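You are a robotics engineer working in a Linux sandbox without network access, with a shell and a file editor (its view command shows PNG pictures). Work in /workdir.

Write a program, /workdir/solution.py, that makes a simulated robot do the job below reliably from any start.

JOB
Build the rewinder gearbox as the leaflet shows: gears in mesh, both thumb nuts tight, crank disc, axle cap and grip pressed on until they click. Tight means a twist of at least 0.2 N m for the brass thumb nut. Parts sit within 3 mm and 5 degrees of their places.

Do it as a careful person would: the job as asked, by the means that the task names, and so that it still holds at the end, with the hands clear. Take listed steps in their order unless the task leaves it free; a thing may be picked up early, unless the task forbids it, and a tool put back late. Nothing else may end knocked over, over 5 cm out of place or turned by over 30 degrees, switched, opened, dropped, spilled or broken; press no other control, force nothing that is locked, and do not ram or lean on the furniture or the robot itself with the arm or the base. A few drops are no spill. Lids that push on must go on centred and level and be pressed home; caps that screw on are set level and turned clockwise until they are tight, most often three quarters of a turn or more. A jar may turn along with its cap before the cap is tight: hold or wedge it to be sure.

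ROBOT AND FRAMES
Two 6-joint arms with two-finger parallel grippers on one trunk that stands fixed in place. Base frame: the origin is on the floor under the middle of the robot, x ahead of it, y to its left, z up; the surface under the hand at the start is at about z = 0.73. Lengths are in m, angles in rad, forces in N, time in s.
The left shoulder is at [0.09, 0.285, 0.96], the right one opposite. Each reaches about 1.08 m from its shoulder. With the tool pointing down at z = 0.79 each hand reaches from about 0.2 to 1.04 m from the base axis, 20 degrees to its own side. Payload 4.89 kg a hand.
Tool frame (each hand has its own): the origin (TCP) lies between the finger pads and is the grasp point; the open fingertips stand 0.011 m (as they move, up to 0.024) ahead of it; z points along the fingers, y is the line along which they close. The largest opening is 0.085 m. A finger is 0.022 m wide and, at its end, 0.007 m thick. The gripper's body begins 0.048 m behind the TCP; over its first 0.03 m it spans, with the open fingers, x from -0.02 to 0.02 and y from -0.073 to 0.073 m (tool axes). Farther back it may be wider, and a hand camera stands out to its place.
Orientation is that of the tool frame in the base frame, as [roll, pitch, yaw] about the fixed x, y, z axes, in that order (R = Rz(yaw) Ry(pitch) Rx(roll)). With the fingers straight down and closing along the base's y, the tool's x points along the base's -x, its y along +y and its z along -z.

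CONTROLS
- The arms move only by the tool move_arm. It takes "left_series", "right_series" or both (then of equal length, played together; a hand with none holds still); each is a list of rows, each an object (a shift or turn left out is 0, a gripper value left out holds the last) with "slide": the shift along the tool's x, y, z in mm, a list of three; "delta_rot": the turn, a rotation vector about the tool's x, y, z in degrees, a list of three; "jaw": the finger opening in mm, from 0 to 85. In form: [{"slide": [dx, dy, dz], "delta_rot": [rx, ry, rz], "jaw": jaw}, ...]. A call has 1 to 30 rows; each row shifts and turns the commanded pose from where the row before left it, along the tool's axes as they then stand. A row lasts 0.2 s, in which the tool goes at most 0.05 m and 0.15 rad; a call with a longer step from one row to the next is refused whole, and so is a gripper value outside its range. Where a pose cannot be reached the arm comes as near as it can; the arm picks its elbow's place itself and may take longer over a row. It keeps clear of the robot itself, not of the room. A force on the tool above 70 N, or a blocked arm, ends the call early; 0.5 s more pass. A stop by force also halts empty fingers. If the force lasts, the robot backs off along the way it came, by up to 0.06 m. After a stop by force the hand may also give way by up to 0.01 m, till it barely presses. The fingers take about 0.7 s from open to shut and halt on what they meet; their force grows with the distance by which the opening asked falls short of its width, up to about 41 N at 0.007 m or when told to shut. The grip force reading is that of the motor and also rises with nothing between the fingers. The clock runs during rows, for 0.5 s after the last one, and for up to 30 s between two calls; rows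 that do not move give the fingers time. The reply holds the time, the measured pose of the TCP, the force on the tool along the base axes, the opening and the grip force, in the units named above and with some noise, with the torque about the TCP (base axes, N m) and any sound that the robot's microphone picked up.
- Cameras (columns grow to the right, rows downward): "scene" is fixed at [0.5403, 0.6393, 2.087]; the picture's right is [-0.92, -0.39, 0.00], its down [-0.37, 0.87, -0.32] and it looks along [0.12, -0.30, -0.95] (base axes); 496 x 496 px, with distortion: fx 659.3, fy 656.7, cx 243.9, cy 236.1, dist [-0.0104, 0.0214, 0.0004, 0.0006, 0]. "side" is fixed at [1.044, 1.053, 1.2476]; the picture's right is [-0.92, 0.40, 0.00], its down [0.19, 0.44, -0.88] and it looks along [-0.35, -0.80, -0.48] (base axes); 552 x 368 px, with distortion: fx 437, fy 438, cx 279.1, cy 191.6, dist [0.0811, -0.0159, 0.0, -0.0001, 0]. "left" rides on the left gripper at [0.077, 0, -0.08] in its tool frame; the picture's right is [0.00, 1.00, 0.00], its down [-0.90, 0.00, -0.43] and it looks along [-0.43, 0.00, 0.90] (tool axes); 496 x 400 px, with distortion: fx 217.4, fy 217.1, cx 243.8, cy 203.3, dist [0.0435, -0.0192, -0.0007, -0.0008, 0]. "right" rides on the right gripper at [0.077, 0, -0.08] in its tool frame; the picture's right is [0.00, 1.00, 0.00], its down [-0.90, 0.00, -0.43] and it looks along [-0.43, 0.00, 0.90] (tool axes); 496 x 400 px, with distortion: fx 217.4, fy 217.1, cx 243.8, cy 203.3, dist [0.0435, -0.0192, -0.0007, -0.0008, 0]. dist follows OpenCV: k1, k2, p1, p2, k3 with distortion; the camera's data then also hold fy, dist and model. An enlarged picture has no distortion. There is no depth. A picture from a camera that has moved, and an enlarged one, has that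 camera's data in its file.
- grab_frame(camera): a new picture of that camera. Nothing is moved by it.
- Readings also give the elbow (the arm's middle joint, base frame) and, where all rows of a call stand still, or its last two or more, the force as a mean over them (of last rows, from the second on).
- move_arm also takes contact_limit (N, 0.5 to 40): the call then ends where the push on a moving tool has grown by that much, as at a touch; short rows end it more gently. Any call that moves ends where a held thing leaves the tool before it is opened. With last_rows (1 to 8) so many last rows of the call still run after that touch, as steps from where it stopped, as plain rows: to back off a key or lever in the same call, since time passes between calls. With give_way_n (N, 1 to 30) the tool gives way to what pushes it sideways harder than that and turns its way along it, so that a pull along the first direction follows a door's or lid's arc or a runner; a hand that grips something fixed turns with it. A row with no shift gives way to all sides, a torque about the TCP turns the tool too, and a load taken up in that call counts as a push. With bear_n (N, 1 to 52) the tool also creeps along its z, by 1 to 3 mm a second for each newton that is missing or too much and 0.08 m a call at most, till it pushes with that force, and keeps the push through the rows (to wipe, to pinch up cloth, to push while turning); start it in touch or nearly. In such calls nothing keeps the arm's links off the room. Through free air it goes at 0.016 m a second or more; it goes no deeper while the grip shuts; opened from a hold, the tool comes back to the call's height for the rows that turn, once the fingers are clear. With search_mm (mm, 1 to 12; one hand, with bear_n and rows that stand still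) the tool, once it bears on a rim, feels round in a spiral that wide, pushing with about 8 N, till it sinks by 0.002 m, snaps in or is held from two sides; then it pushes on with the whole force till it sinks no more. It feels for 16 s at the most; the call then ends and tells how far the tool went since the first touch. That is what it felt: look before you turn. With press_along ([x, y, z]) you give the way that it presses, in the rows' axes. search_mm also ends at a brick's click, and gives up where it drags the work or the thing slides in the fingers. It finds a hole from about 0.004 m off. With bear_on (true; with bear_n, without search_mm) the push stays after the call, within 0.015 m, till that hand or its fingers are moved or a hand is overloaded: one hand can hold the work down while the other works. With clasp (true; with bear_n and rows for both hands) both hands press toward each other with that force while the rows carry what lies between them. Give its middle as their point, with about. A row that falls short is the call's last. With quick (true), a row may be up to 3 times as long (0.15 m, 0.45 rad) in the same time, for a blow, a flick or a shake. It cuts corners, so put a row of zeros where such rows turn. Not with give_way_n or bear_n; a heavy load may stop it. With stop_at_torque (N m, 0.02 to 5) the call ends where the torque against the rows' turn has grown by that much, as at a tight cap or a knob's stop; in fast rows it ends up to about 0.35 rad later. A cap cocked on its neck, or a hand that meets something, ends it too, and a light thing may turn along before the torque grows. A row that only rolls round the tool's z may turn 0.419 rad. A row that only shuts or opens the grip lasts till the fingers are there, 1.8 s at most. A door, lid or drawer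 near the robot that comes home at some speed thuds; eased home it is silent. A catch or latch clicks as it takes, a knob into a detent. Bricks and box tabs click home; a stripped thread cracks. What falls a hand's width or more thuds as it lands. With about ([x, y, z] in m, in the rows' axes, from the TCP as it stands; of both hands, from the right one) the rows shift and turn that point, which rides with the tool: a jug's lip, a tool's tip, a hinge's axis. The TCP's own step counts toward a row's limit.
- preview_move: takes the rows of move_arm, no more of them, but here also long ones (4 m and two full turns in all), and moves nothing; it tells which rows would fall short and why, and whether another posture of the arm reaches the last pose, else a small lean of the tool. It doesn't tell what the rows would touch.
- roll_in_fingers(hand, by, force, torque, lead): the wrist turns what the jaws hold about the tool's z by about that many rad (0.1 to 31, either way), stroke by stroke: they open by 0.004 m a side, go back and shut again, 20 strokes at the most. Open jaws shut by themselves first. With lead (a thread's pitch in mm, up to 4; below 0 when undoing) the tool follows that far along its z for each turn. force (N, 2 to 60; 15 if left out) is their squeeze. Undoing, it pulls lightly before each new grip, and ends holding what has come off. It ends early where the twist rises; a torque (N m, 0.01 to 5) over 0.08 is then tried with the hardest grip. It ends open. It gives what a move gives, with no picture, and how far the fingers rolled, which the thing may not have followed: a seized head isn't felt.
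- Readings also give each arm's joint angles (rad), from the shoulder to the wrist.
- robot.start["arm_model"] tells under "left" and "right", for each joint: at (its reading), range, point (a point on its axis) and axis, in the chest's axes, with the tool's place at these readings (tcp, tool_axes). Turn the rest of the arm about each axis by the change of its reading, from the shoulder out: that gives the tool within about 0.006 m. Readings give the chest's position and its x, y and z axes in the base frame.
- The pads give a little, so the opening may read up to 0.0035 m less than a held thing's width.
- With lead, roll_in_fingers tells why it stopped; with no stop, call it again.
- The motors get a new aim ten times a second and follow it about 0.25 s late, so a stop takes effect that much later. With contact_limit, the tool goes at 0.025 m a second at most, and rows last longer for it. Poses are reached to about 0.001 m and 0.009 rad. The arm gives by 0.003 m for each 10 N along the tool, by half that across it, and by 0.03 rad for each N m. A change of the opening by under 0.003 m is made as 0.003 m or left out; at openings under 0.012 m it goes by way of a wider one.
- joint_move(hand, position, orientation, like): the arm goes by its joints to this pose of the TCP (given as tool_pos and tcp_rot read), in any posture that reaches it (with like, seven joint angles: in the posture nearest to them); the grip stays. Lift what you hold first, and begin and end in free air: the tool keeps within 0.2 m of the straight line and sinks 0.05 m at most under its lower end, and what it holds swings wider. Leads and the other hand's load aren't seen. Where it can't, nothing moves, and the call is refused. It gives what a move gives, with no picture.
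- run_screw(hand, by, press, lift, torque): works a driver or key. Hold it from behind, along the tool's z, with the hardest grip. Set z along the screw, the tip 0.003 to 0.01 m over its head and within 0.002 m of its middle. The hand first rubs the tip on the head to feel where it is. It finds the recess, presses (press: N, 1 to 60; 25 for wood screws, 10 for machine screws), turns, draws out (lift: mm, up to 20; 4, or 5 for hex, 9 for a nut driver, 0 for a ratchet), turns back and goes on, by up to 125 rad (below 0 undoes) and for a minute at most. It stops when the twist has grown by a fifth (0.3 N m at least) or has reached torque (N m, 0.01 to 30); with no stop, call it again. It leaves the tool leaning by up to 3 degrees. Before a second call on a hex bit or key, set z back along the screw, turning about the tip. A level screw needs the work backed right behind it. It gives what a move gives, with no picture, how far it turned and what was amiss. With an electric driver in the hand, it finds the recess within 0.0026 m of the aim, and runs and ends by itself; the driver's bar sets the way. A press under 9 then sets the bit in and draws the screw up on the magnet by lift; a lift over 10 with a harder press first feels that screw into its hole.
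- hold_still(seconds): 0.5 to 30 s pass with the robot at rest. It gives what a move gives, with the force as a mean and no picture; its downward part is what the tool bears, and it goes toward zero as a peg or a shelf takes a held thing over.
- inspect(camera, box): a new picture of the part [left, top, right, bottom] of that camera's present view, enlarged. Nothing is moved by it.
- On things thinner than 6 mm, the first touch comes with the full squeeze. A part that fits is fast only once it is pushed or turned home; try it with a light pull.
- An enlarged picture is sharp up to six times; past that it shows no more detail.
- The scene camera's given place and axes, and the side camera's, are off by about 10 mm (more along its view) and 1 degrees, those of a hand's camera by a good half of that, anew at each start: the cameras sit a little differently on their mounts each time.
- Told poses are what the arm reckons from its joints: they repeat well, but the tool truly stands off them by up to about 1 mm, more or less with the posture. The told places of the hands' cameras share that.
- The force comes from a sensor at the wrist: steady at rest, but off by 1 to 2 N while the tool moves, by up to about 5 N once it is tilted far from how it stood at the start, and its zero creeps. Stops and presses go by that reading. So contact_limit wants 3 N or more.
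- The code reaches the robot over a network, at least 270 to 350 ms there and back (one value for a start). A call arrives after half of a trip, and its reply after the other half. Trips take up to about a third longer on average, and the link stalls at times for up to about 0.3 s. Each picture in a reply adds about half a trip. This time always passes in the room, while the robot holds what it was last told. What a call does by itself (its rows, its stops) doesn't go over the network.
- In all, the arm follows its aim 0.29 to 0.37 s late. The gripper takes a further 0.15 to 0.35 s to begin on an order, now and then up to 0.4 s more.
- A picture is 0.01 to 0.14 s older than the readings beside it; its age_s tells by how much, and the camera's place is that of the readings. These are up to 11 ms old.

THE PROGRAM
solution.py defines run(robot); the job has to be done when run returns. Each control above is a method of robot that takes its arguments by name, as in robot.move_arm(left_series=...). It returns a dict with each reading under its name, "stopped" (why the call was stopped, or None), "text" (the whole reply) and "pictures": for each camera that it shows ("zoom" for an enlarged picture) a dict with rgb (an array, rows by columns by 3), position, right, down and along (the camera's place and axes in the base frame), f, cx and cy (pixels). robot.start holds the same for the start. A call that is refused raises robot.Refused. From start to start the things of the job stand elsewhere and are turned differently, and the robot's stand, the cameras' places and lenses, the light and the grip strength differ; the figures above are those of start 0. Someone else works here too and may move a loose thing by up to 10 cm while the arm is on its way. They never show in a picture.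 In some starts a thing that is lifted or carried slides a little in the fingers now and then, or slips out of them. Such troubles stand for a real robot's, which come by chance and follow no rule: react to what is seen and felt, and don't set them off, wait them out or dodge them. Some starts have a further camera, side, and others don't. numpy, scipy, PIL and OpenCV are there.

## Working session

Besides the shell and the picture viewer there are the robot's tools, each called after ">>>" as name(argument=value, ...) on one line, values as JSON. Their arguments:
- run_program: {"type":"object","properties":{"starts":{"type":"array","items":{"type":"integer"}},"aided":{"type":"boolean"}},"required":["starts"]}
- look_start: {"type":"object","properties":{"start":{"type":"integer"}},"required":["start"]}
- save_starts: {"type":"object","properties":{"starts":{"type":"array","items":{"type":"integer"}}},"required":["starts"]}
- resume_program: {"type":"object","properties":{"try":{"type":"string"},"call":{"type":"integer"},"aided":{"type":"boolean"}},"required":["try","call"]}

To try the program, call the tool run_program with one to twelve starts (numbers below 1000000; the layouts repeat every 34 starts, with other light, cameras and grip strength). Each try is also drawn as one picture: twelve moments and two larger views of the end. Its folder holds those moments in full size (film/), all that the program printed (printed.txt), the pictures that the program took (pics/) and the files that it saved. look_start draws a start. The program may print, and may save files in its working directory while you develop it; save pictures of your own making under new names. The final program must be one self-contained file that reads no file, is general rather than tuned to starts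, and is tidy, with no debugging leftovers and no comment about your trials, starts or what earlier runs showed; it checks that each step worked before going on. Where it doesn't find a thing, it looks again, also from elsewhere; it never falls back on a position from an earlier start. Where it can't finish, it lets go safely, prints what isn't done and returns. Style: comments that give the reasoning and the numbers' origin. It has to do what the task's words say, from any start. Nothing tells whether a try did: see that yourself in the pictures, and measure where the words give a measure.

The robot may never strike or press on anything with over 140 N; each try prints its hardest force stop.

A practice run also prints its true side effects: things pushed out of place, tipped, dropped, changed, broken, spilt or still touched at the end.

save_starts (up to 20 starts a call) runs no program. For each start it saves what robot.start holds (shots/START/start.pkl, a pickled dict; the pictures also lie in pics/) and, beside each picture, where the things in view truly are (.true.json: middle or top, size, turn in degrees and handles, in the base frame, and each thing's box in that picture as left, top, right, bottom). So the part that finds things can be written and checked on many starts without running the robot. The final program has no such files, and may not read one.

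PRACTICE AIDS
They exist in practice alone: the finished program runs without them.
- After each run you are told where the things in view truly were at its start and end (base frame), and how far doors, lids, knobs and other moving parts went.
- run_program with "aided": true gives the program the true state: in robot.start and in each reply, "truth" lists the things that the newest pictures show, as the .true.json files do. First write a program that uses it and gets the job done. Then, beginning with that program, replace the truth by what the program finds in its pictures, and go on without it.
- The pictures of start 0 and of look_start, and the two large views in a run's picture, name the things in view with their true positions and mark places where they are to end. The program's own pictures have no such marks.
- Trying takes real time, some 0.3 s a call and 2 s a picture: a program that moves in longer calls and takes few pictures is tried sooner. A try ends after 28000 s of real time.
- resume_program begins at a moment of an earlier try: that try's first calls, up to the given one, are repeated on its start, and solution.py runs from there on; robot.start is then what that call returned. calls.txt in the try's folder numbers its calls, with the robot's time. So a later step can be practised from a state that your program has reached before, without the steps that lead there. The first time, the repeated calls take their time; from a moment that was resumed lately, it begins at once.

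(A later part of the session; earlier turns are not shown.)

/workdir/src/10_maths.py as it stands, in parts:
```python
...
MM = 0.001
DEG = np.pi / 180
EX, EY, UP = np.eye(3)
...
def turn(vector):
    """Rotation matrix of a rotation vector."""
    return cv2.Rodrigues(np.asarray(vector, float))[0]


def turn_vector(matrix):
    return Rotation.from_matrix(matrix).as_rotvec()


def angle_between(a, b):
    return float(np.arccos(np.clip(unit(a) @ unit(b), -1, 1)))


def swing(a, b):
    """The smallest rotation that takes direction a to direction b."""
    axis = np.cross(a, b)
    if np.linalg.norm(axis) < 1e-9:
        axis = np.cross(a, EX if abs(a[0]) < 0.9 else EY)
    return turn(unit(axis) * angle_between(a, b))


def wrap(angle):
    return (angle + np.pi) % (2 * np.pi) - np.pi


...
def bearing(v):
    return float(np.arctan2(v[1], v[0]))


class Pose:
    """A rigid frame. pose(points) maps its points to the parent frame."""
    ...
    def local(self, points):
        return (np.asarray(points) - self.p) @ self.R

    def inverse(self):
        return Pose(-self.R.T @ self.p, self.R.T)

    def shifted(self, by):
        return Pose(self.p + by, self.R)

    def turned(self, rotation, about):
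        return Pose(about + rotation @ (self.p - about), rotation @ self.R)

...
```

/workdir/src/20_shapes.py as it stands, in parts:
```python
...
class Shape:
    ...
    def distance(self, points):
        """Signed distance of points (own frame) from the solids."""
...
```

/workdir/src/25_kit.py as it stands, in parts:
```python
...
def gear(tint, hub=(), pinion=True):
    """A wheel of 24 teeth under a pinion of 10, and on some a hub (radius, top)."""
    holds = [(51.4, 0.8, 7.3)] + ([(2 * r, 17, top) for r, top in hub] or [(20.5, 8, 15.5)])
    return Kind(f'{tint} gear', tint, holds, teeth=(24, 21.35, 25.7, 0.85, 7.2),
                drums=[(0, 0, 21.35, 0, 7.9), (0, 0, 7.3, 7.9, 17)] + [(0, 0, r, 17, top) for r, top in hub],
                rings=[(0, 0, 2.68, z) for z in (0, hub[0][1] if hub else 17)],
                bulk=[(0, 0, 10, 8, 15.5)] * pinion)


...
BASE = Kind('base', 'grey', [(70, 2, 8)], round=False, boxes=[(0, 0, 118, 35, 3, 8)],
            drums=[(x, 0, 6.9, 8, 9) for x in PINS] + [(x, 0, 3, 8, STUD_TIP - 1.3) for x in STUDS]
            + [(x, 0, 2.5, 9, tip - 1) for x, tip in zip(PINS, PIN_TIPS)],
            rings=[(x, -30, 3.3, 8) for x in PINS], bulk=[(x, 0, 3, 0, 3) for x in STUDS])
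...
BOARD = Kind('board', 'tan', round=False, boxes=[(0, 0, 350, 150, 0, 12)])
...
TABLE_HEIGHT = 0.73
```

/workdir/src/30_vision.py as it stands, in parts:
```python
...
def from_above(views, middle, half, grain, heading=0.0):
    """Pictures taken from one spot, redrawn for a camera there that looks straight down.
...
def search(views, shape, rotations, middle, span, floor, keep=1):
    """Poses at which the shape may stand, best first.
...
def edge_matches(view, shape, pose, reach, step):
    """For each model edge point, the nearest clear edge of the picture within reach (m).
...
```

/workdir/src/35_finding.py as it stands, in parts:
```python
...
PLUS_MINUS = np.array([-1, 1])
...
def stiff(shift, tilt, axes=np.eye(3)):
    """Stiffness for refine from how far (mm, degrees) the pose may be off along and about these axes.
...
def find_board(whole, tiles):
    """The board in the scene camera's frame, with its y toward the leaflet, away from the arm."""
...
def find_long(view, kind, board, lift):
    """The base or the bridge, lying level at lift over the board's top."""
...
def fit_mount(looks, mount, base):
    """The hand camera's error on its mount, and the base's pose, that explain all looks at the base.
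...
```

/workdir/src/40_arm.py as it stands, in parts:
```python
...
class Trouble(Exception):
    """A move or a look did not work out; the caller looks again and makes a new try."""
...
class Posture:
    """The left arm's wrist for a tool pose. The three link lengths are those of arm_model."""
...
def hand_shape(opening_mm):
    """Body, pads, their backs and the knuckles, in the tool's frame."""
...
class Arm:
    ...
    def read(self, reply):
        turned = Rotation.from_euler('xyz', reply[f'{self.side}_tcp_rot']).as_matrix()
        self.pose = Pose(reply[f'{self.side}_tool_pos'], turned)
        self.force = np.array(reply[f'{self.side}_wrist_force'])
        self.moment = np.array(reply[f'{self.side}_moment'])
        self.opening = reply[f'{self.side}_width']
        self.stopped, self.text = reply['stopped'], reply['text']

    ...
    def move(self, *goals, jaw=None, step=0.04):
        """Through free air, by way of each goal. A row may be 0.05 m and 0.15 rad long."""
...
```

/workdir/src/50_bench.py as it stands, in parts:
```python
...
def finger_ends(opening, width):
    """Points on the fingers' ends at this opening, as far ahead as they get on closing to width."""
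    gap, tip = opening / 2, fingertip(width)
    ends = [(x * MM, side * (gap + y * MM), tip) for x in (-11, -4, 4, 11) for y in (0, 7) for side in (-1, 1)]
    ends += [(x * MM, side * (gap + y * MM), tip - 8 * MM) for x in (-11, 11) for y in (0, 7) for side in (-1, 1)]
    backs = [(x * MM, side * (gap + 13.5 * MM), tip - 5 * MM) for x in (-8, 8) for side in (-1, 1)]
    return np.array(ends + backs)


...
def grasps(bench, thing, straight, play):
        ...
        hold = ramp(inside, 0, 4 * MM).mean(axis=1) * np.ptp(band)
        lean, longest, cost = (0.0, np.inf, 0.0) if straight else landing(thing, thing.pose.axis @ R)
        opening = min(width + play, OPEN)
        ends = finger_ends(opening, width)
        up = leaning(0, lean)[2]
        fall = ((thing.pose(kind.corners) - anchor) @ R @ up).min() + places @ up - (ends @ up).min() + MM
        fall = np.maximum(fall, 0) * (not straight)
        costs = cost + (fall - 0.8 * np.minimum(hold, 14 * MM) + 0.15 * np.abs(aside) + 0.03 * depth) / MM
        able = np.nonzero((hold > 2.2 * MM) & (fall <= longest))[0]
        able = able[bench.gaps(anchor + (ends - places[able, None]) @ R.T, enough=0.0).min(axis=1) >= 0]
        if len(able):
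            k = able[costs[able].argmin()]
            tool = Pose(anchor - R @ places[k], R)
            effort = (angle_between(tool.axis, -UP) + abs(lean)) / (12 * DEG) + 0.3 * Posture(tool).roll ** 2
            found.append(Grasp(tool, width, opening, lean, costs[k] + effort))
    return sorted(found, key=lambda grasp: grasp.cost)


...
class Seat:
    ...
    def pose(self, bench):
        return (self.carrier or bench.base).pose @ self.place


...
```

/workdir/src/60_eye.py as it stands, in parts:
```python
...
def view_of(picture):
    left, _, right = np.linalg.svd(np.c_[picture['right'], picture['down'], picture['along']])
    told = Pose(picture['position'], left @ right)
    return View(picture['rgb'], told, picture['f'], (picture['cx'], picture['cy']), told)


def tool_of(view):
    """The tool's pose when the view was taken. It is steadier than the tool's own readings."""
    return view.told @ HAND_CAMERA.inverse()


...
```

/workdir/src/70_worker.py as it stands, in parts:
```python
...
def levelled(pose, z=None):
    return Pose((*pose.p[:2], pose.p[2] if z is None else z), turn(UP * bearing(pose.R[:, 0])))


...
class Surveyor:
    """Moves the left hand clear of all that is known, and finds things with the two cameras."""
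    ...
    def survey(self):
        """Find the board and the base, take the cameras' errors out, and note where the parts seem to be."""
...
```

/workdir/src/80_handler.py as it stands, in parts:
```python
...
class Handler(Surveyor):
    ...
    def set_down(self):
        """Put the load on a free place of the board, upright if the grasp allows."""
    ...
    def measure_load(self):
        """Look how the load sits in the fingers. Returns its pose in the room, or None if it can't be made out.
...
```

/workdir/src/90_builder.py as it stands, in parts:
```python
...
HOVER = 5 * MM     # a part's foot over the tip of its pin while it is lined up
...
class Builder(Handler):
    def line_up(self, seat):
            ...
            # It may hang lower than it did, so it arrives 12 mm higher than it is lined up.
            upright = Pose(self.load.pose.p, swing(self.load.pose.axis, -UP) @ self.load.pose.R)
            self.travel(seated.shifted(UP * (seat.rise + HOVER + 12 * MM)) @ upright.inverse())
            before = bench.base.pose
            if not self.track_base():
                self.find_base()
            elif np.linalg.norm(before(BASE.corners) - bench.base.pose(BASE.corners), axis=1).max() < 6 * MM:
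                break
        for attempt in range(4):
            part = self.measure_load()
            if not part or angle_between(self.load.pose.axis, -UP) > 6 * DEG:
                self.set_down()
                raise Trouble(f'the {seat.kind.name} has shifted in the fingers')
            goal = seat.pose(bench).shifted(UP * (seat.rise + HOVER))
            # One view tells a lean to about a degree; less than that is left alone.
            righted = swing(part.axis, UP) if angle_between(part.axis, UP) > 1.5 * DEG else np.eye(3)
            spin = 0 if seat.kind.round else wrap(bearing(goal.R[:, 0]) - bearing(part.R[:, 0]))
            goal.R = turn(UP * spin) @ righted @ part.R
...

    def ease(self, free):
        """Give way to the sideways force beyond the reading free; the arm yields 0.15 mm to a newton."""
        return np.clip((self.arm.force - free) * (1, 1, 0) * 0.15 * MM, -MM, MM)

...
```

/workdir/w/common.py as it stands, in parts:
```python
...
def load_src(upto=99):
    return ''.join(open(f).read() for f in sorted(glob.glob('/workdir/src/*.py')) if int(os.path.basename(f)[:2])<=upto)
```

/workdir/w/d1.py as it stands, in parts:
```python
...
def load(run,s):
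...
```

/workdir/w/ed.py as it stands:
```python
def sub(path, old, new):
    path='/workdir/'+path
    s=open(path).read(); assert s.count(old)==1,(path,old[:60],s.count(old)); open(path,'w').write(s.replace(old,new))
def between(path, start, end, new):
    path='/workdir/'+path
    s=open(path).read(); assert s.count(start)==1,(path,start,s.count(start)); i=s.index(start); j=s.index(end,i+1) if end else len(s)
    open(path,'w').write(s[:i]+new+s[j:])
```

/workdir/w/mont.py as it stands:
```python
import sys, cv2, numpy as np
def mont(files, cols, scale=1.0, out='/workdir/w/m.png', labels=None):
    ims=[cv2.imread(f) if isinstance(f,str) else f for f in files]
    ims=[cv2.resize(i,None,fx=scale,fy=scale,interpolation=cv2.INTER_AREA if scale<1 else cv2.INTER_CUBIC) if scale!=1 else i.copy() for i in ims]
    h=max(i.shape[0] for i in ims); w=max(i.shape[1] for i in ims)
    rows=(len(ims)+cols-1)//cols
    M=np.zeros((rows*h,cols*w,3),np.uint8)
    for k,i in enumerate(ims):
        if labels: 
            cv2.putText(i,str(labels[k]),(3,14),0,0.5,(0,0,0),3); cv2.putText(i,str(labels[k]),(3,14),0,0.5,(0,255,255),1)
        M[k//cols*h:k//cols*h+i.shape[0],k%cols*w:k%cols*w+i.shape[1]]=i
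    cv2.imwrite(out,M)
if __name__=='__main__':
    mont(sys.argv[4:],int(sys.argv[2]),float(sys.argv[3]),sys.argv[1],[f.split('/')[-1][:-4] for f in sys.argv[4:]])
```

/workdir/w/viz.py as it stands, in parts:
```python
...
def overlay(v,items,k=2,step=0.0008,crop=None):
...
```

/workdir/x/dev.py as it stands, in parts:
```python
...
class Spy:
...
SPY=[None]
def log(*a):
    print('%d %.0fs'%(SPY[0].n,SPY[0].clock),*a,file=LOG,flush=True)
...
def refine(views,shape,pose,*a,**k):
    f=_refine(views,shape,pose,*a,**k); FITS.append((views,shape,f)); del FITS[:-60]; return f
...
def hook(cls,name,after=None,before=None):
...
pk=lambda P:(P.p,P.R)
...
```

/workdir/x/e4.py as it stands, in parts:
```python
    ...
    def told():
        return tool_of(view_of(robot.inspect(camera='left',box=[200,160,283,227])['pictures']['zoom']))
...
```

```bash
cd /workdir && grep -A40 "STEP 2" runs/012_start25/log.txt | cut -c1-200; grep "examine" runs/012_start0/log.txt | cut -c1-150 | head -60
```

```text
161 377s === STEP 2 yellow gear state161
164 386s   feel 40.0 left 0.0 dF [-0.3  0.3  1.9]
167 392s pick yellow gear False 0.65 shift [ 0.27 -0.17  0.11] tilt 15 lean 15 w 11.8/24.4 None
171 399s examine yellow gear sure 0.59/0.98 [1014.85  340.9   754.87] tilt 0 low 11.4
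174 413s   feel 40.0 left 0.0 dF [ 0.2 -0.3  0.6]
177 418s pick yellow gear False 0.64 shift [-0.06  0.21  0.25] tilt 15 lean 15 w 11.8/24.1 None
181 426s examine yellow gear sure 0.63/0.98 [1015.07  341.06  755.55] tilt 0 low 12.0
184 439s   feel 39.9 left 0.0 dF [ 0.5 -0.1 -0.4]
187 444s pick yellow gear False 0.63 shift [-0.27  0.34  0.1 ] tilt 15 lean 15 w 11.8/24.1 None
191 451s examine yellow gear sure 0.62/0.97 [1014.71  340.97  755.59] tilt 0 low 12.1
194 464s   feel 40.0 left 0.0 dF [0.3 0.2 0.1]
197 470s pick yellow gear False 0.64 shift [-0.04  0.01  0.05] tilt 15 lean 15 w 11.8/24.1 None
201 474s examine yellow gear sure 0.56/0.97 [1015.09  341.61  754.92] tilt 0 low 11.4
204 485s   feel 39.8 left 0.0 dF [-0.3 -0.6 -0.3]
207 491s pick yellow gear False 0.64 shift [-0.27 -0.32  0.23] tilt 22 lean 23 w 11.8/24.4 None
211 495s examine yellow gear sure 0.59/0.98 [1014.81  342.03  755.42] tilt 0 low 11.9
214 506s   feel 39.9 left 0.0 dF [ 0.7 -0.2 -0.1]
217 511s pick yellow gear False 0.64 shift [-0.19 -0.04  0.22] tilt 15 lean 15 w 11.8/23.5 None
221 518s examine yellow gear sure 0.63/0.98 [1014.52  341.78  755.58] tilt 0 low 12.1
224 533s   feel 39.9 left 0.0 dF [0.  0.5 0. ]
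227 539s pick yellow gear False 0.64 shift [-0.03 -0.18  0.11] tilt 15 lean 15 w 11.8/23.5 None
231 545s examine yellow gear sure 0.59/0.98 [1014.6   341.92  755.27] tilt 0 low 11.8
234 558s   feel 39.9 left 0.0 dF [ 0.3  0.  -0.3]
237 563s pick yellow gear False 0.65 shift [-0.2  -0.12  0.14] tilt 23 lean 23 w 11.8/24.1 None
237 563s TROUBLE in mount the yellow gear could not be taken
243 571s examine yellow gear sure 0.57/0.97 [1014.8   342.34  755.21] tilt 0 low 11.7
246 583s   feel 39.9 left 0.0 dF [ 0.2 -0.1 -0.2]
249 588s pick yellow gear False 0.64 shift [-0.21  0.18  0.15] tilt 23 lean 22 w 11.8/24.1 None
253 595s examine yellow gear sure 0.55/0.96 [1014.73  341.91  755.24] tilt 0 low 11.7
256 610s   feel 40.0 left 0.0 dF [-0.8 -0.2  0.4]
259 616s pick yellow gear False 0.62 shift [0.21 0.12 0.21] tilt 15 lean 15 w 11.8/23.5 None
263 623s examine yellow gear sure 0.59/0.96 [1014.16  341.57  755.65] tilt 0 low 12.1
266 636s   feel 40.0 left 0.0 dF [0.5 0.  0.7]
269 642s pick yellow gear False 0.65 shift [-0.14 -0.13  0.1 ] tilt 15 lean 15 w 11.8/23.5 None
273 648s examine yellow gear sure 0.63/0.99 [1014.28  341.91  755.2 ] tilt 0 low 11.7
276 661s   feel 40.1 left 0.0 dF [ 0.9 -0.8  0. ]
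279 666s pick yellow gear False 0.64 shift [-0.2  -0.26  0.24] tilt 15 lean 15 w 11.8/24.4 None
283 672s examine yellow gear sure 0.61/0.98 [1014.06  342.21  755.12] tilt 0 low 11.6
286 686s   feel 40.1 left 0.0 dF [-1.   0.2  0.8]
289 692s pick yellow gear False 0.64 shift [0.01 0.   0.22] tilt 15 lean 15 w 11.8/24.1 None
293 699s examine yellow gear sure 0.62/0.97 [1013.73  341.76  755.56] tilt 0 low 12.1
73 137s examine bridge sure 0.58/0.76 [696.73 318.03 753.39] tilt 0 low 20.4
77 143s examine thumb nut sure 0.43/0.74 [587.01 382.84 741.59] tilt 143 low -0.8
83 166s examine medium spacer sure 0.85/0.63 [682.39 446.62 738.38] tilt 0 low -0.6
87 182s examine medium spacer sure 0.51/0.56 [736.7  505.36 746.95] tilt 18 low 6.2
93 203s examine blue gear sure 0.63/0.79 [805.54 532.16 750.2 ] tilt 16 low 1.3
97 212s examine red gear sure 0.57/0.99 [867.5  616.28 747.59] tilt 0 low -0.4
101 221s examine green gear sure 0.57/0.90 [966.54 565.53 749.72] tilt 0 low 11.2
107 245s examine short spacer sure 0.83/0.58 [905.48 497.52 745.84] tilt 0 low 11.3
113 266s examine yellow gear sure 0.57/0.93 [943.64 284.02 754.59] tilt 0 low 11.1
119 280s examine pillar GONE 0.40/0.60 [867.26 225.12 764.03] tilt 0 low 15.0
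123 287s examine axle cap GONE 0.20/0.60 [515.47 160.89 748.19] tilt 53 low 9.1
127 299s examine thumb nut sure 0.57/0.86 [486.98 112.31 748.48] tilt 17 low 10.7
131 307s examine grip sure 0.44/0.75 [569.71  61.87 751.02] tilt 87 low 14.0
135 316s examine crank disc sure 0.67/0.97 [641.52   9.69 755.32] tilt 0 low 11.7
141 330s examine pillar GONE 0.13/0.52 [720.06 -18.17 748.33] tilt 26 low -2.3
193 429s examine yellow gear sure 0.53/0.92 [944.06 283.77 755.13] tilt 0 low 11.6
203 449s examine yellow gear sure 0.57/0.92 [944.6  283.86 754.61] tilt 0 low 11.1
213 475s examine yellow gear sure 0.61/0.95 [944.75 284.06 754.87] tilt 0 low 11.4
223 500s examine yellow gear sure 0.60/0.94 [944.85 284.05 755.49] tilt 0 low 12.0
282 612s examine green gear sure 0.60/0.95 [843.72 438.6  750.15] tilt 0 low 11.7
327 677s examine tall spacer sure 0.88/0.65 [738.56 507.73 742.35] tilt 0 low -1.2
362 755s examine blue gear sure 0.62/0.98 [830.63 450.48 755.1 ] tilt 0 low 11.6
407 826s examine pillar sure 0.76/0.56 [867.1  224.76 761.18] tilt 0 low 12.2
413 840s examine pillar GONE 0.44/0.54 [725.92 -13.34 755.07] tilt 0 low 6.1
457 911s examine pillar GONE 0.19/0.38 [715.09 -23.31 743.72] tilt 84 low 3.9
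461 923s examine pillar GONE 0.15/0.46 [869.33 320.68 753.68] tilt 84 low 13.9
465 936s examine pillar GONE 0.13/0.31 [666.84 255.6  754.69] tilt 85 low 15.1
485 976s examine pillar GONE 0.15/0.34 [721.58  -4.28 760.33] tilt 46 low 11.4
491 990s examine pillar GONE 0.20/0.47 [735.72  -6.35 760.38] tilt 42 low 10.9
497 1003s examine pillar GONE 0.17/0.24 [677.59 289.21 761.47] tilt 63 low 15.6
522 1038s examine pillar GONE 0.16/0.41 [714.55 -23.04 741.76] tilt 88 low 3.2
528 1060s examine pillar GONE 0.39/0.80 [876.44 331.18 760.13] tilt 35 low 10.0
532 1074s examine pillar GONE 0.17/0.51 [869.99 320.81 756.53] tilt 88 low 18.0
554 1123s examine pillar GONE 0.76/0.71 [726.23 -12.95 748.33] tilt 0 low -0.7
560 1139s examine pillar GONE 0.18/0.30 [666.33 280.71 757.57] tilt 77 low 15.6
564 1147s examine pillar GONE 0.07/0.18 [683.85 293.18 763.85] tilt 43 low 14.5
590 1182s examine pillar GONE 0.14/0.48 [717.53 -19.73 743.22] tilt 70 low -0.9
595 1195s examine pillar GONE 0.15/0.46 [869.31 320.53 753.82] tilt 83 low 13.5
600 1210s examine pillar GONE 0.12/0.33 [667.24 255.99 754.54] tilt 81 low 13.7
620 1250s examine pillar GONE 0.15/0.23 [723.57  -3.62 760.02] tilt 63 low 14.2
624 1261s examine pillar GONE 0.09/0.37 [676.18 281.33 758.36] tilt 62 low 12.4
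631 1276s examine pillar GONE 0.48/0.68 [723.63 -11.68 748.94] tilt 9 low -1.1
```

```bash
cd /workdir && head -4 runs/012_start0/log.txt | cut -c1-200; grep -E "survey|TROUBLE|go failed" runs/012_start{6,13,25}/log.txt | cut -c1-160; cd runs/012_start0/ov; python3 /workdir/w/mont.py /workdir/w/m.png 3 0.55 0073_ex.jpg 0077_ex.jpg 0087_ex.jpg 0119_ex.jpg 0123_ex.jpg 0127_ex.jpg 0131_ex.jpg 0141_ex.jpg 0554_ex.jpg
```

```text
69 117s survey [801.23 259.88 740.61] [-2.82 -2.98  0.09] [-0.57 -0.37  0.28]
73 137s examine bridge sure 0.58/0.76 [696.73 318.03 753.39] tilt 0 low 20.4
77 143s examine thumb nut sure 0.43/0.74 [587.01 382.84 741.59] tilt 143 low -0.8
83 166s examine medium spacer sure 0.85/0.63 [682.39 446.62 738.38] tilt 0 low -0.6
runs/012_start6/log.txt:44 69s survey [730.2  329.87 741.39] [-1.94  4.48  5.42] [ 0.29 -0.04 -0.04]
runs/012_start13/log.txt:44 70s survey [836.17 224.29 741.72] [ 4.82  0.57 -1.87] [-0.41  0.17  0.25]
runs/012_start25/log.txt:45 72s survey [800.64 259.27 740.43] [-2.32  6.85  2.08] [ 0.6  -0.35 -0.19]
runs/012_start25/log.txt:237 563s TROUBLE in mount the yellow gear could not be taken
runs/012_start25/log.txt:319 767s TROUBLE in mount the yellow gear could not be taken
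runs/012_start25/log.txt:433 1017s TROUBLE in mount the yellow gear was not found
```

View /workdir/w/m.png

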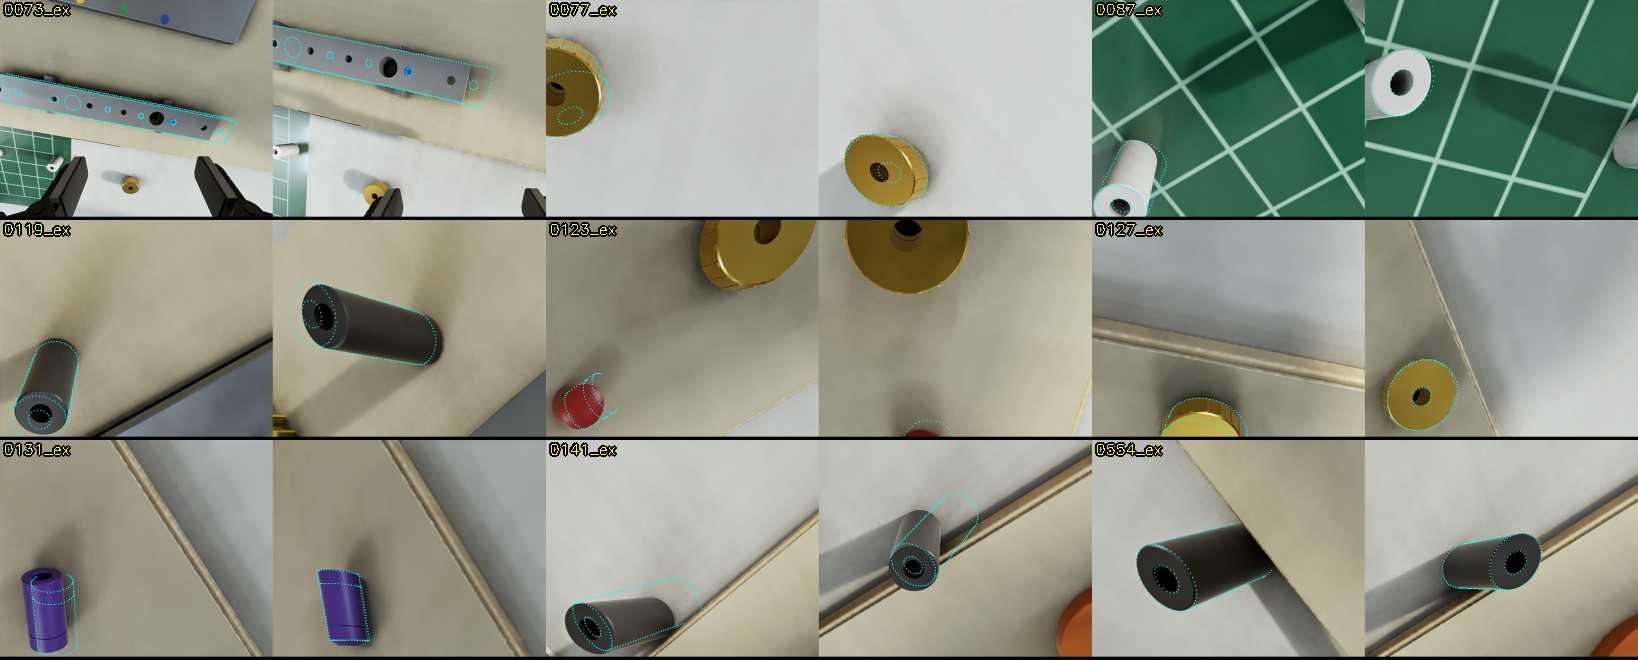

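```bash
cd /workdir && cut -c1-60 runs/012_start0/calls.txt | sed -n 18,72p | awk '{printf "%s %s %s | ", $1,$2,$4}'; echo; ls runs/012_start0/pics | head -8; cat runs/012_start0/pics/$(ls runs/012_start0/pics | grep json | head -3 | tail -1) | head -c 600; cat w/common.py w/viz.py
```

```text
18 16.1 inspect | 19 16.7 inspect | 20 27.6 move_arm | 21 30.2 move_arm | 22 30.5 inspect | 23 32.8 move_arm | 24 33.1 inspect | 25 35.9 move_arm | 26 36.2 inspect | 27 38.5 move_arm | 28 38.9 inspect | 29 42.7 move_arm | 30 43.1 inspect | 31 45.2 move_arm | 32 45.5 inspect | 33 49.4 move_arm | 34 49.8 inspect | 35 51.9 move_arm | 36 52.3 inspect | 37 57.9 move_arm | 38 58.3 inspect | 39 62.2 move_arm | 40 62.6 inspect | 41 66.1 move_arm | 42 66.5 inspect | 43 69.0 move_arm | 44 69.3 inspect | 45 75.6 move_arm | 46 78.2 move_arm | 47 78.6 inspect | 48 81.0 move_arm | 49 81.3 inspect | 50 84.1 move_arm | 51 84.5 inspect | 52 86.8 move_arm | 53 87.2 inspect | 54 91.3 move_arm | 55 91.6 inspect | 56 93.7 move_arm | 57 94.0 inspect | 58 98.0 move_arm | 59 98.3 inspect | 60 100.3 move_arm | 61 100.7 inspect | 62 106.4 move_arm | 63 106.7 inspect | 64 110.7 move_arm | 65 111.1 inspect | 66 114.6 move_arm | 67 114.9 inspect | 68 117.4 move_arm | 69 117.8 inspect | 70 134.2 move_arm | 71 134.5 inspect | 72 136.6 move_arm | 
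000_left.json
000_left.png
000_right.json
000_right.png
000_scene.json
000_scene.png
000_side.json
000_side.png
{"position": [0.5403, 0.6393, 2.087], "right": [-0.9222, -0.3866, 0.0], "down": [-0.366, 0.8731, -0.3221], "along": [0.1245, -0.297, -0.9467], "f": 659.3, "cx": 243.9, "cy": 236.1, "fy": 656.7, "dist": [-0.0104, 0.0214, 0.0004, 0.0006, 0], "model": "radial", "age_s": 0.116}import sys,pickle,glob,time,json,os
sys.path.insert(0,'/workdir/w')
from mont import mont
def load_src(upto=99):
    return ''.join(open(f).read() for f in sorted(glob.glob('/workdir/src/*.py')) if int(os.path.basename(f)[:2])<=upto)
np.set_printoptions(precision=3,suppress=True,linewidth=200)
def mkview(c,x=np.zeros(6)):
    U,_,Vt=np.linalg.svd(np.c_[c['right'],c['down'],c['along']]); told=Pose(c['position'],U@Vt)
    return View(c['rgb'],told@Pose(x[3:6],turn(x[:3])),c['f'],(c['cx'],c['cy']),told)
def overlay(v,items,k=2,step=0.0008,crop=None):
    im=cv2.resize(v.rgb[...,::-1],None,fx=k,fy=k,interpolation=cv2.INTER_CUBIC); allp=[]
    for sh,pose in items:
        _,px,_,_=outline(v,sh,pose,step); allp.append(px)
        for u in px: 
            x,y=np.round((u+0.5)*k-0.5).astype(int)
            if 0<=x<im.shape[1] and 0<=y<im.shape[0]: im[y:y+(2 if crop else 1),x:x+(2 if crop else 1)]=(255,255,0) if sh.tint not in('blue','green') else (0,255,255)
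    if crop:
        sh,pose=items[0]; c=(v.project(pose(sh.middle))+0.5)*k; h=int((sh.extent*1.15+0.002)*v.f/np.linalg.norm(pose.p-v.camera.p)*k)
        im=cv2.resize(cv2.getRectSubPix(im,(2*h,2*h),tuple(map(float,c))),(crop,crop),interpolation=cv2.INTER_AREA)
    return im
```

```bash
cd /workdir && cat > w/e1.py <<'EOF'
from common import *
exec(load_src(70)); np.set_printoptions(precision=2,suppress=True,linewidth=200)
L=pickle.load(open('runs/011_start6/log.pkl','rb'))
for h in (L[:27],L[27:]):
    az=Posture(Pose(h[0][1],h[0][2])).azimuth; F=turn(UP*az); p0=h[0][1]
    A=np.array([(x[1]-p0)@F for x in h])*1e3; T=np.array([(x[3]-p0)@F for x in h])*1e3
    for k,n in enumerate('rtz'):
        print(n,'cmd ',' '.join('%5.2f'%v for v in A[:,k])); print(n,'err ',' '.join('%5.2f'%v for v in (T-A)[:,k]))
    print('rot',np.array([turn_vector(x[4]@x[2].T)@F/DEG for x in h]).T)
EOF
python3 w/e1.py
```

```text
r cmd   0.00  0.39  0.10  0.94  0.43  0.06 -1.34 -2.13 -2.48 -2.16 -2.14 -2.51 -1.97 -2.47 -2.73 -3.35 -3.40 -3.25 -3.65 -3.65 -3.65 -2.79 -2.79 -2.79 -1.63 -1.63 -1.63
r err  -0.73 -1.11 -0.82 -0.80  0.02 -0.58 -0.40 -0.70 -0.35 -0.68 -0.76 -0.50 -0.73 -0.18 -0.99 -0.40 -0.10 -0.36 -0.07  0.02 -0.77 -0.63 -0.63 -0.37 -0.64 -0.64 -0.67
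t cmd   0.00  0.02  0.27  0.74  0.04  0.11  0.14 -0.21 -0.35  0.24  1.06  1.32  1.31  0.81  0.98  0.92  1.26  1.45  1.42  1.42  1.42  1.79  1.79  1.79  2.45  2.45  2.45
t err  -0.61 -0.62 -0.88 -0.16 -0.28 -0.62 -0.75 -0.53 -0.38  0.02  0.10 -0.25 -0.18 -0.19 -0.71 -0.76  0.18 -0.11 -0.17 -0.29 -0.29 -0.59 -0.68 -0.70 -0.26 -0.07 -0.25
z cmd   0.00  0.00  0.00  0.00  0.00  0.00  0.00  0.00  0.00  0.00  0.00  0.00  0.00  0.00  0.00  0.00  0.00  0.00  0.00 -6.00 -12.00 -12.00 -18.00 -24.00 -24.00 -30.00 -36.00
z err   0.46  0.46  0.46  0.37  0.19  0.27  0.15  0.39  0.29  0.17 -0.02  0.38  0.48  0.28  0.38  0.57  0.26  0.06 -0.04  0.55  0.07  0.05  0.47  0.54  0.59  0.06  0.36
rot [[ 0.09  0.09  0.09  0.09  0.11  0.1   0.08  0.11  0.11  0.09  0.1   0.1   0.1   0.1   0.1   0.1   0.1   0.1   0.1   0.08  0.1   0.09  0.09  0.09  0.09  0.08  0.09]
 [-0.23 -0.23 -0.23 -0.23 -0.23 -0.23 -0.22 -0.24 -0.24 -0.23 -0.23 -0.24 -0.24 -0.24 -0.24 -0.23 -0.22 -0.22 -0.22 -0.22 -0.23 -0.22 -0.23 -0.21 -0.25 -0.23 -0.23]
 [-0.02 -0.02 -0.02 -0.04 -0.04 -0.02 -0.04 -0.03 -0.04 -0.02 -0.05 -0.05 -0.05 -0.05 -0.03 -0.03 -0.04 -0.04 -0.04 -0.03 -0.05 -0.04 -0.04 -0.03 -0.03 -0.03 -0.02]]
r cmd   0.00  0.24 -0.45 -0.69  0.37  0.57  1.49  1.92  1.94  2.55  3.68  3.26  3.24  3.37  3.17  2.39  2.70  2.21  2.00  2.09  2.09  2.20  1.42  1.32  1.24  1.93  2.04
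r err  -0.27 -0.47 -0.32 -0.34 -1.13 -1.34 -0.35 -0.44 -0.46  0.07 -0.66 -0.10 -0.32 -0.24 -0.78 -0.28 -0.62 -0.37 -0.35 -0.40 -0.18 -0.87 -0.09  0.13  0.42 -0.12 -0.12
t cmd   0.00  0.43  0.00 -0.71 -0.96 -1.11 -0.28 -1.59 -1.18 -1.52 -2.27 -1.72 -0.52 -0.90 -1.56 -1.21 -0.42  0.57  1.51  2.15  2.05  1.70  1.22  1.42  0.77  1.04  0.85
t err   0.50  0.26  0.39 -0.28  0.18  0.35 -0.50  0.39 -0.02 -0.61 -0.63  0.11  0.06  0.02 -0.29  0.22 -0.34 -0.06  0.10 -0.05  0.04 -0.82  0.07  0.14 -0.26  0.20  0.01
z cmd   0.00  0.00  0.00  0.00  0.00  0.00  0.00  0.00  0.00  0.00  0.00  0.00  0.00  0.00  0.00  0.00  0.00  0.00  0.00 -2.30 -2.20 -2.20 -2.40 -2.10 -2.10 -1.60 -0.70
z err   2.86  2.79  2.01  2.13  2.43  2.42  2.05  2.46  2.47  2.99  4.11  3.22  2.03  2.75  2.67  1.84  1.93  1.63  1.90  0.22  0.28  1.01  0.19  0.19  0.91 -0.08 -0.14
rot [[-0.54 -0.55 -0.48 -0.3  -0.32 -0.3  -0.35 -0.27 -0.27 -0.36 -0.42 -0.28 -0.18 -0.22 -0.29 -0.14 -0.11 -0.11 -0.12  0.12  0.05  0.15  0.19  0.08 -0.21  0.14 -0.02]
 [-0.41 -0.39 -0.28 -0.39 -0.41 -0.4  -0.54 -0.43 -0.43 -0.62 -0.68 -0.5  -0.37 -0.39 -0.45 -0.3  -0.27 -0.27 -0.32 -0.01 -0.05  0.35 -0.02 -0.    0.26  0.01 -0.08]
 [-0.09 -0.21 -0.12  0.   -0.24 -0.25 -0.22 -0.05 -0.05 -0.12 -0.12 -0.09 -0.   -0.04 -0.1  -0.05 -0.03 -0.01 -0.04 -0.03 -0.02 -0.19 -0.03  0.04 -0.   -0.03 -0.02]]
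```

```bash
cd /workdir && PYTHONPATH=w python3 - <<'EOF'
from ed import *
sub('src/25_kit.py', "[(20.5, 8, 15.5)]", "[(22.7, 8, 15.5)]")
sub('src/25_kit.py', "bulk=[(0, 0, 10, 8, 15.5)] * pinion", "bulk=[(0, 0, 11, 8, 15.5)] * pinion")
sub('src/50_bench.py', """        able = np.nonzero((hold > 2.2 * MM) & (fall <= longest))[0]
""", """        able = np.nonzero((hold > 2.2 * MM) & (fall <= longest))[0]
        if kind.teeth:
            # The pads must shut on this stretch, and not on a wider one below it.
            shut = anchor + (finger_ends(width + 3 * MM, width) - places[able, None]) @ R.T
            able = able[kind.distance(thing.pose.local(shut)).min(axis=1) > 0.7 * MM]
""")
sub('src/50_bench.py', "for x in (-11, -4, 4, 11) for y", "for x in (-11, -5, 0, 5, 11) for y")
between('src/90_builder.py', "        for attempt in range(4):\n            part", "    def ease", '''        # Each move lands some 0.3 mm off by chance, so the corrections are averaged over three stations.
        for count, above in enumerate(np.array([8, 4, 0]) * MM, 1):
            part = self.measure_load()
            if not part or angle_between(self.load.pose.axis, -UP) > 6 * DEG:
                self.set_down()
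                raise Trouble(f'the {seat.kind.name} has shifted in the fingers')
            goal = seat.pose(bench).shifted(UP * (seat.rise + HOVER + above))
            off = goal.p - part.p
            if np.linalg.norm(off[:2]) < 1.5 * MM:
                off[:2] /= count
            # One view tells a lean to about a degree; less than that is left alone.
            righted = swing(part.axis, UP) if angle_between(part.axis, UP) > 2 * DEG else np.eye(3)
            spin = 0 if seat.kind.round else wrap(bearing(goal.R[:, 0]) - bearing(part.R[:, 0]))
            arm.move(arm.aim.turned(turn(UP * spin) @ righted, part.p).shifted(off), step=0.008)
        return lift, seat.rise + HOVER

''')
open('x/dev.py','a').write('''_sv=Surveyor.scene_views
def scene_views(w):
    whole,tiles=_sv(w); pickle.dump([(cv2.imencode('.png',v.rgb)[1],pk(v.told),v.f,v.centre) for v in [whole]+tiles],open('scene%d.pkl'%SPY[0].n,'wb')); return whole,tiles
Surveyor.scene_views=scene_views
hook(Surveyor,'measure_mount',lambda w,r,st:log('mount',r,'guess',st.p*1e3,'%.0f'%(bearing(st.R[:,0])/DEG),'got',w.bench.base.pose.p*1e3),lambda w:w.bench.base.pose)
''')
EOF
cat > x/r2.py <<'EOF'
def run(robot):
    robot=SPY[0]=Spy(robot); w=Builder(robot); w.survey(); log('survey',w.bench.base.pose.p*1e3)
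EOF
python3 w/mk.py 90 x/dev.py x/r2.py; cat w/c1.py | head -40; ls runs/012_start0/pics | wc -l
```

```text
from common import *
exec(load_src(50))
KI=[BASE,RED,SHORT,YELLOW,MEDIUM,GREEN,TALL,BLUE,PILLAR,PILLAR,BRIDGE,NUT,NUT,DISC,CAP,GRIP]
def world(s):
    T=json.load(open(f'shots/{s}/pics/000_scene.true.json'))['things']
    br=np.array(T[10]['centre']); Rb=turn(UP*-135*DEG); board=Pose(np.r_[br[:2],0.73]+Rb@[-0.01,0.095,0],Rb)
    th=[]
    for k,t in zip(KI,T):
        c=np.array(t['centre']); R=turn(UP*t['yaw']*DEG)
        if t['tilt']==90: R=R@turn(EY*np.pi/2)
        elif t['tilt']==180: R=R@turn(EY*np.pi)
        elif t['tilt']>2:
            l=board.local(c); e=np.abs(l[:2])-[.35,.15]; j=int(e.argmax()); d=board.R[:,j]*np.sign(l[j]); R=turn(np.cross(UP,d)*t['tilt']*DEG)
        p=Pose(c-R@k.middle,R)
        if t['tilt'] in(0,90,180) and k is not BRIDGE:
            lo=p(k.corners)[:,2].min(); p=p.shifted(UP*((0.742 if lo>0.736 else 0.73)-lo))
        th.append(Thing(k,p))
    b=Bench(board,th[0].pose); b.loose=th[1:]; b.rests=[Thing(RESTS,th[10].pose)]
    return b
SE=[Seat(RED,PINS[0],9,55),Seat(SHORT,PINS[1],9,55),Seat(YELLOW,PINS[1],18,55),Seat(MEDIUM,PINS[2],9,55),Seat(GREEN,PINS[2],27,55),Seat(TALL,PINS[3],9,70),Seat(BLUE,PINS[3],36,70),Seat(PILLAR,STUDS[0],8,62),Seat(PILLAR,STUDS[1],8,62),Seat(BRIDGE,0,46,70),Seat(NUT,STUDS[0],52,62),Seat(NUT,STUDS[1],52,62),Seat(DISC,PINS[3],54,70),Seat(CAP,PINS[3],63,70),Seat(GRIP,PINS[3]+17.5,63,82)]
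if __name__=='__main__':
  print({k.name:round(k.steadiness/DEG) for k in LOOSE_KINDS})
  for s in [int(a) for a in sys.argv[1:]] or range(34):
    b=world(s); out=[]; t0=time.time()
    for th,se in zip(list(b.loose),SE):
        k=th.kind; o=''
        for it in range(4):
            if k.reversible and th.pose.axis[2]<-0.1: th.pose=th.pose.turned(turn(th.pose.R[:,0]*np.pi),th.middle)
            res={}
            def on(g):
                h=g.tool.inverse()@th.pose; key=(round(h.p[2]*1e3),g.width) if k.round else g
                if key not in res: res[key]=plan_seating(b,se,h,g.width)
                res[g]=res[key]; return res[g] and res[g][0]
            g=plan_grasp(b,th,True,on,lambda:0) if th.tilt<3*DEG else None
            if g: o+='' if res[g][2]==0 else '^%d'%(res[g][2]/MM); break
            def on(g):
                res[g]=plan_set_down(b,k,g.tool.inverse()@th.pose,g.width,g.lean,[th]); return res[g] and 0
            g=plan_grasp(b,th,False,on,lambda:0)
            if not g: o+='FAIL'; break
            th.pose=res[g]@g.tool.inverse()@th.pose
672
```

>>> run_program(starts=[0])

```text
start 0: the program ran to its end; ended at 69 s after 44 calls; force stops 0; side effects: none; picture: runs/013_start0/film.png
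truly, at the start (base frame, m): gearbox base middle [0.801, 0.26, 0.777], turned -135.0 degrees; train gear middle [0.868, 0.616, 0.748], turned 15.0 degrees; short gear spacer middle [0.906, 0.497, 0.746], turned 178.0 degrees; train gear middle [0.944, 0.284, 0.755], turned 76.0 degrees; medium gear spacer middle [0.682, 0.446, 0.739], turned 109.0 degrees; train gear middle [0.967, 0.565, 0.75], turned 115.0 degrees; tall gear spacer middle [0.738, 0.508, 0.743], turned -7.0 degrees; train gear middle [0.806, 0.532, 0.75], turned 125.0 degrees; gearbox pillar middle [0.867, 0.225, 0.761], turned 96.0 degrees; gearbox pillar middle [0.726, -0.013, 0.749], turned 159.0 degrees; gearbox bridge middle [0.709, 0.33, 0.754], turned -135.0 degrees; brass thumb nut middle [0.59, 0.384, 0.737], turned -44.0 degrees; brass thumb nut middle [0.489, 0.112, 0.748], turned 8.0 degrees; crank disc middle [0.641, 0.009, 0.756], turned -64.0 degrees; axle cap middle [0.52, 0.163, 0.749], turned 117.0 degrees; crank grip middle [0.572, 0.065, 0.748], turned 13.0 degrees
truly, at the end (base frame, m): gearbox base middle [0.801, 0.26, 0.777], turned -135.0 degrees; train gear middle [0.868, 0.616, 0.748], turned 15.0 degrees; short gear spacer middle [0.906, 0.497, 0.746], turned 178.0 degrees; train gear middle [0.944, 0.284, 0.755], turned 76.0 degrees; medium gear spacer middle [0.682, 0.446, 0.739], turned 109.0 degrees; train gear middle [0.967, 0.565, 0.75], turned 115.0 degrees; tall gear spacer middle [0.738, 0.508, 0.743], turned -7.0 degrees; train gear middle [0.806, 0.532, 0.75], turned 125.0 degrees; gearbox pillar middle [0.867, 0.225, 0.761], turned 96.0 degrees; gearbox pillar middle [0.726, -0.013, 0.749], turned 159.0 degrees; gearbox bridge middle [0.709, 0.33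, 0.754], turned -135.0 degrees; brass thumb nut middle [0.59, 0.384, 0.737], turned -44.0 degrees; brass thumb nut middle [0.489, 0.112, 0.748], turned 8.0 degrees; crank disc middle [0.641, 0.009, 0.756], turned -64.0 degrees; axle cap middle [0.52, 0.163, 0.749], turned 117.0 degrees; crank grip middle [0.572, 0.065, 0.748], turned 13.0 degrees
```

```bash
cd /workdir && cat runs/013_start0/log.txt; ls runs/012_start0/pics | sed -n 9,14p; cat > w/f1.py <<'EOF'
from common import *
exec(load_src(70)); exec(open('w/viz.py').read()); np.set_printoptions(precision=1,suppress=True)
def pics(d):
    out=[]
    for f in sorted(glob.glob(d+'/pics/*zoom*.json')):
        c=json.load(open(f)); c['rgb']=cv2.imread(f[:-4]+'png')[...,::-1].copy(); out.append(view_of(c))
    return out
def scene(d):
    V=pics(d)[:17]; whole,tiles=V[0],V[1:]; seen=find_board(whole,tiles); board=levelled(seen,TABLE_HEIGHT); err=board@seen.inverse()
    for t in tiles: t.camera=err@t.told
    return board,from_above(tiles, board((0, -0.05, BOARD.height)), (0.54, 0.32), 0.6 * MM, bearing(board.R[:, 0]))
if __name__=='__main__':
  ims=[]
  for d in sys.argv[1:]:
    board,v=scene(d); fits=find_long(v,BASE,board,0); print(d,board.p*1e3,[('%.0f %.2f'%(f.score,f.share),board.local(f.pose.p)[:2]*1e3,round(bearing(f.pose.R[:,0])/DEG)) for f in fits])
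    ims.append(overlay(v,[(BASE,f.pose) for f in fits[:2]],1,0.002)[150:750,450:1350])
  mont(ims,2,0.8)
EOF
python3 w/f1.py runs/012_start0 runs/013_start0
```

```text
44 69s mount True guess [788.36 265.29 742.  ] -136 got [801.14 259.91 741.3 ]
44 69s survey [801.14 259.91 741.3 ]
004_zoom.json
004_zoom.png
005_zoom.json
005_zoom.png
006_zoom.json
006_zoom.png
runs/012_start0 [774.4 280.8 730. ] [('558 0.65', array([ 0.8, 20.8]), -136), ('167 0.44', array([-33.8,  20.8]), -136), ('146 0.43', array([35.4, 20.8]), -136)]
runs/013_start0 [774.4 280.8 730. ] [('559 0.65', array([ 0.8, 20.8]), -136), ('165 0.44', array([-33.8,  20.8]), -136), ('147 0.43', array([35.4, 20.8]), -136)]
```

View /workdir/w/m.png

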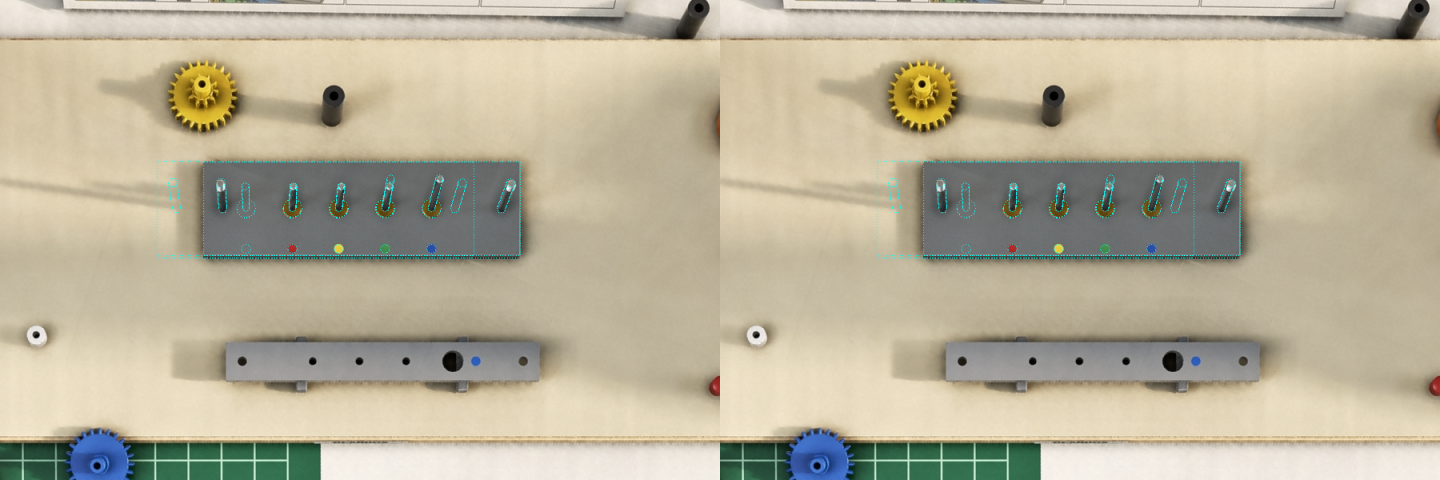

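```bash
cd /workdir && cat > w/f2.py <<'EOF'
from f1 import *
def replay(d,show=False):
    board,v=scene(d); base=find_long(v,BASE,board,0)[0].pose; mount=Pose(); looks=[]; ims=[]
    for view in pics(d)[17:29]:
        view.camera=view.told@mount; view.screens=[(hand_shape(85),tool_of(view))]
        guess = search([view], BASE, [turn(UP * a * DEG) @ base.R for a in (-2, 0, 2)], base(BASE.middle),20 * MM if looks else 45 * MM, base.p[2] + PLUS_MINUS * 12 * MM)[0]
        fit = refine([view], BASE, guess, (5, 3, 2, 1.2, 0.7, 0.4, 0.3), stiff((50, 50, 20), (1, 1, 9)))
        o='%.2f'%fit.share,base.local(guess.p)*1e3,base.local(fit.pose.p)*1e3; ims.append(overlay(view,[(BASE,fit.pose)],1,0.002))
        if fit.share > 0.4:
            looks.append((view, edge_matches(view, BASE, fit.pose, 0.4 * MM, 1.5 * MM)))
            mount, base, error = fit_mount(looks, mount, base if looks[1:] else fit.pose)
        print(*o,mount.p*1e3,'%.2f'%(error*1e3) if looks else '')
    mont(ims,6,0.5)
replay(sys.argv[1])
EOF
python3 w/f2.py runs/012_start0
```

```text
0.73 [-10.8  10.4 -12. ] [-9.  10.2 -2.8] [0. 0. 0.] 0.18
0.69 [-4.2 -4.1 -8.5] [-0.  -1.   1.3] [-0.1  0.1  0.3] 0.32
0.73 [ 2.2  6.4 -8.4] [0.  1.1 1.4] [162.  35.  -0.] 0.22
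0.30 [  0.2 -25.5  -9.9] [ -2.  -27.3 -13.7] [162.  35.  -0.] 0.22
0.20 [-8.3  8.5 -7. ] [-13.2   6.7   3.4] [162.  35.  -0.] 0.22
0.16 [-21.1   4.3  -7.3] [-25.6   5.2  -0.4] [162.  35.  -0.] 0.22
0.13 [ -6.6 -19.1   8. ] [ -8.  -20.8   6.4] [162.  35.  -0.] 0.22
0.30 [ 8.7 -4.2 -9.7] [  7.8  -5.7 -12.6] [162.  35.  -0.] 0.22
0.35 [ -8.3 -12.7 -10. ] [ -8.1 -21.2  -1.8] [162.  35.  -0.] 0.22
0.06 [-1.9 -6.4 -9.9] [ -0.3 -10.   -5. ] [162.  35.  -0.] 0.22
0.10 [-17.   -8.4   1.8] [-16.1  -8.4   4.8] [162.  35.  -0.] 0.22
0.08 [-19.    2.2  -4.2] [-17.9   2.    1.3] [162.  35.  -0.] 0.22
```

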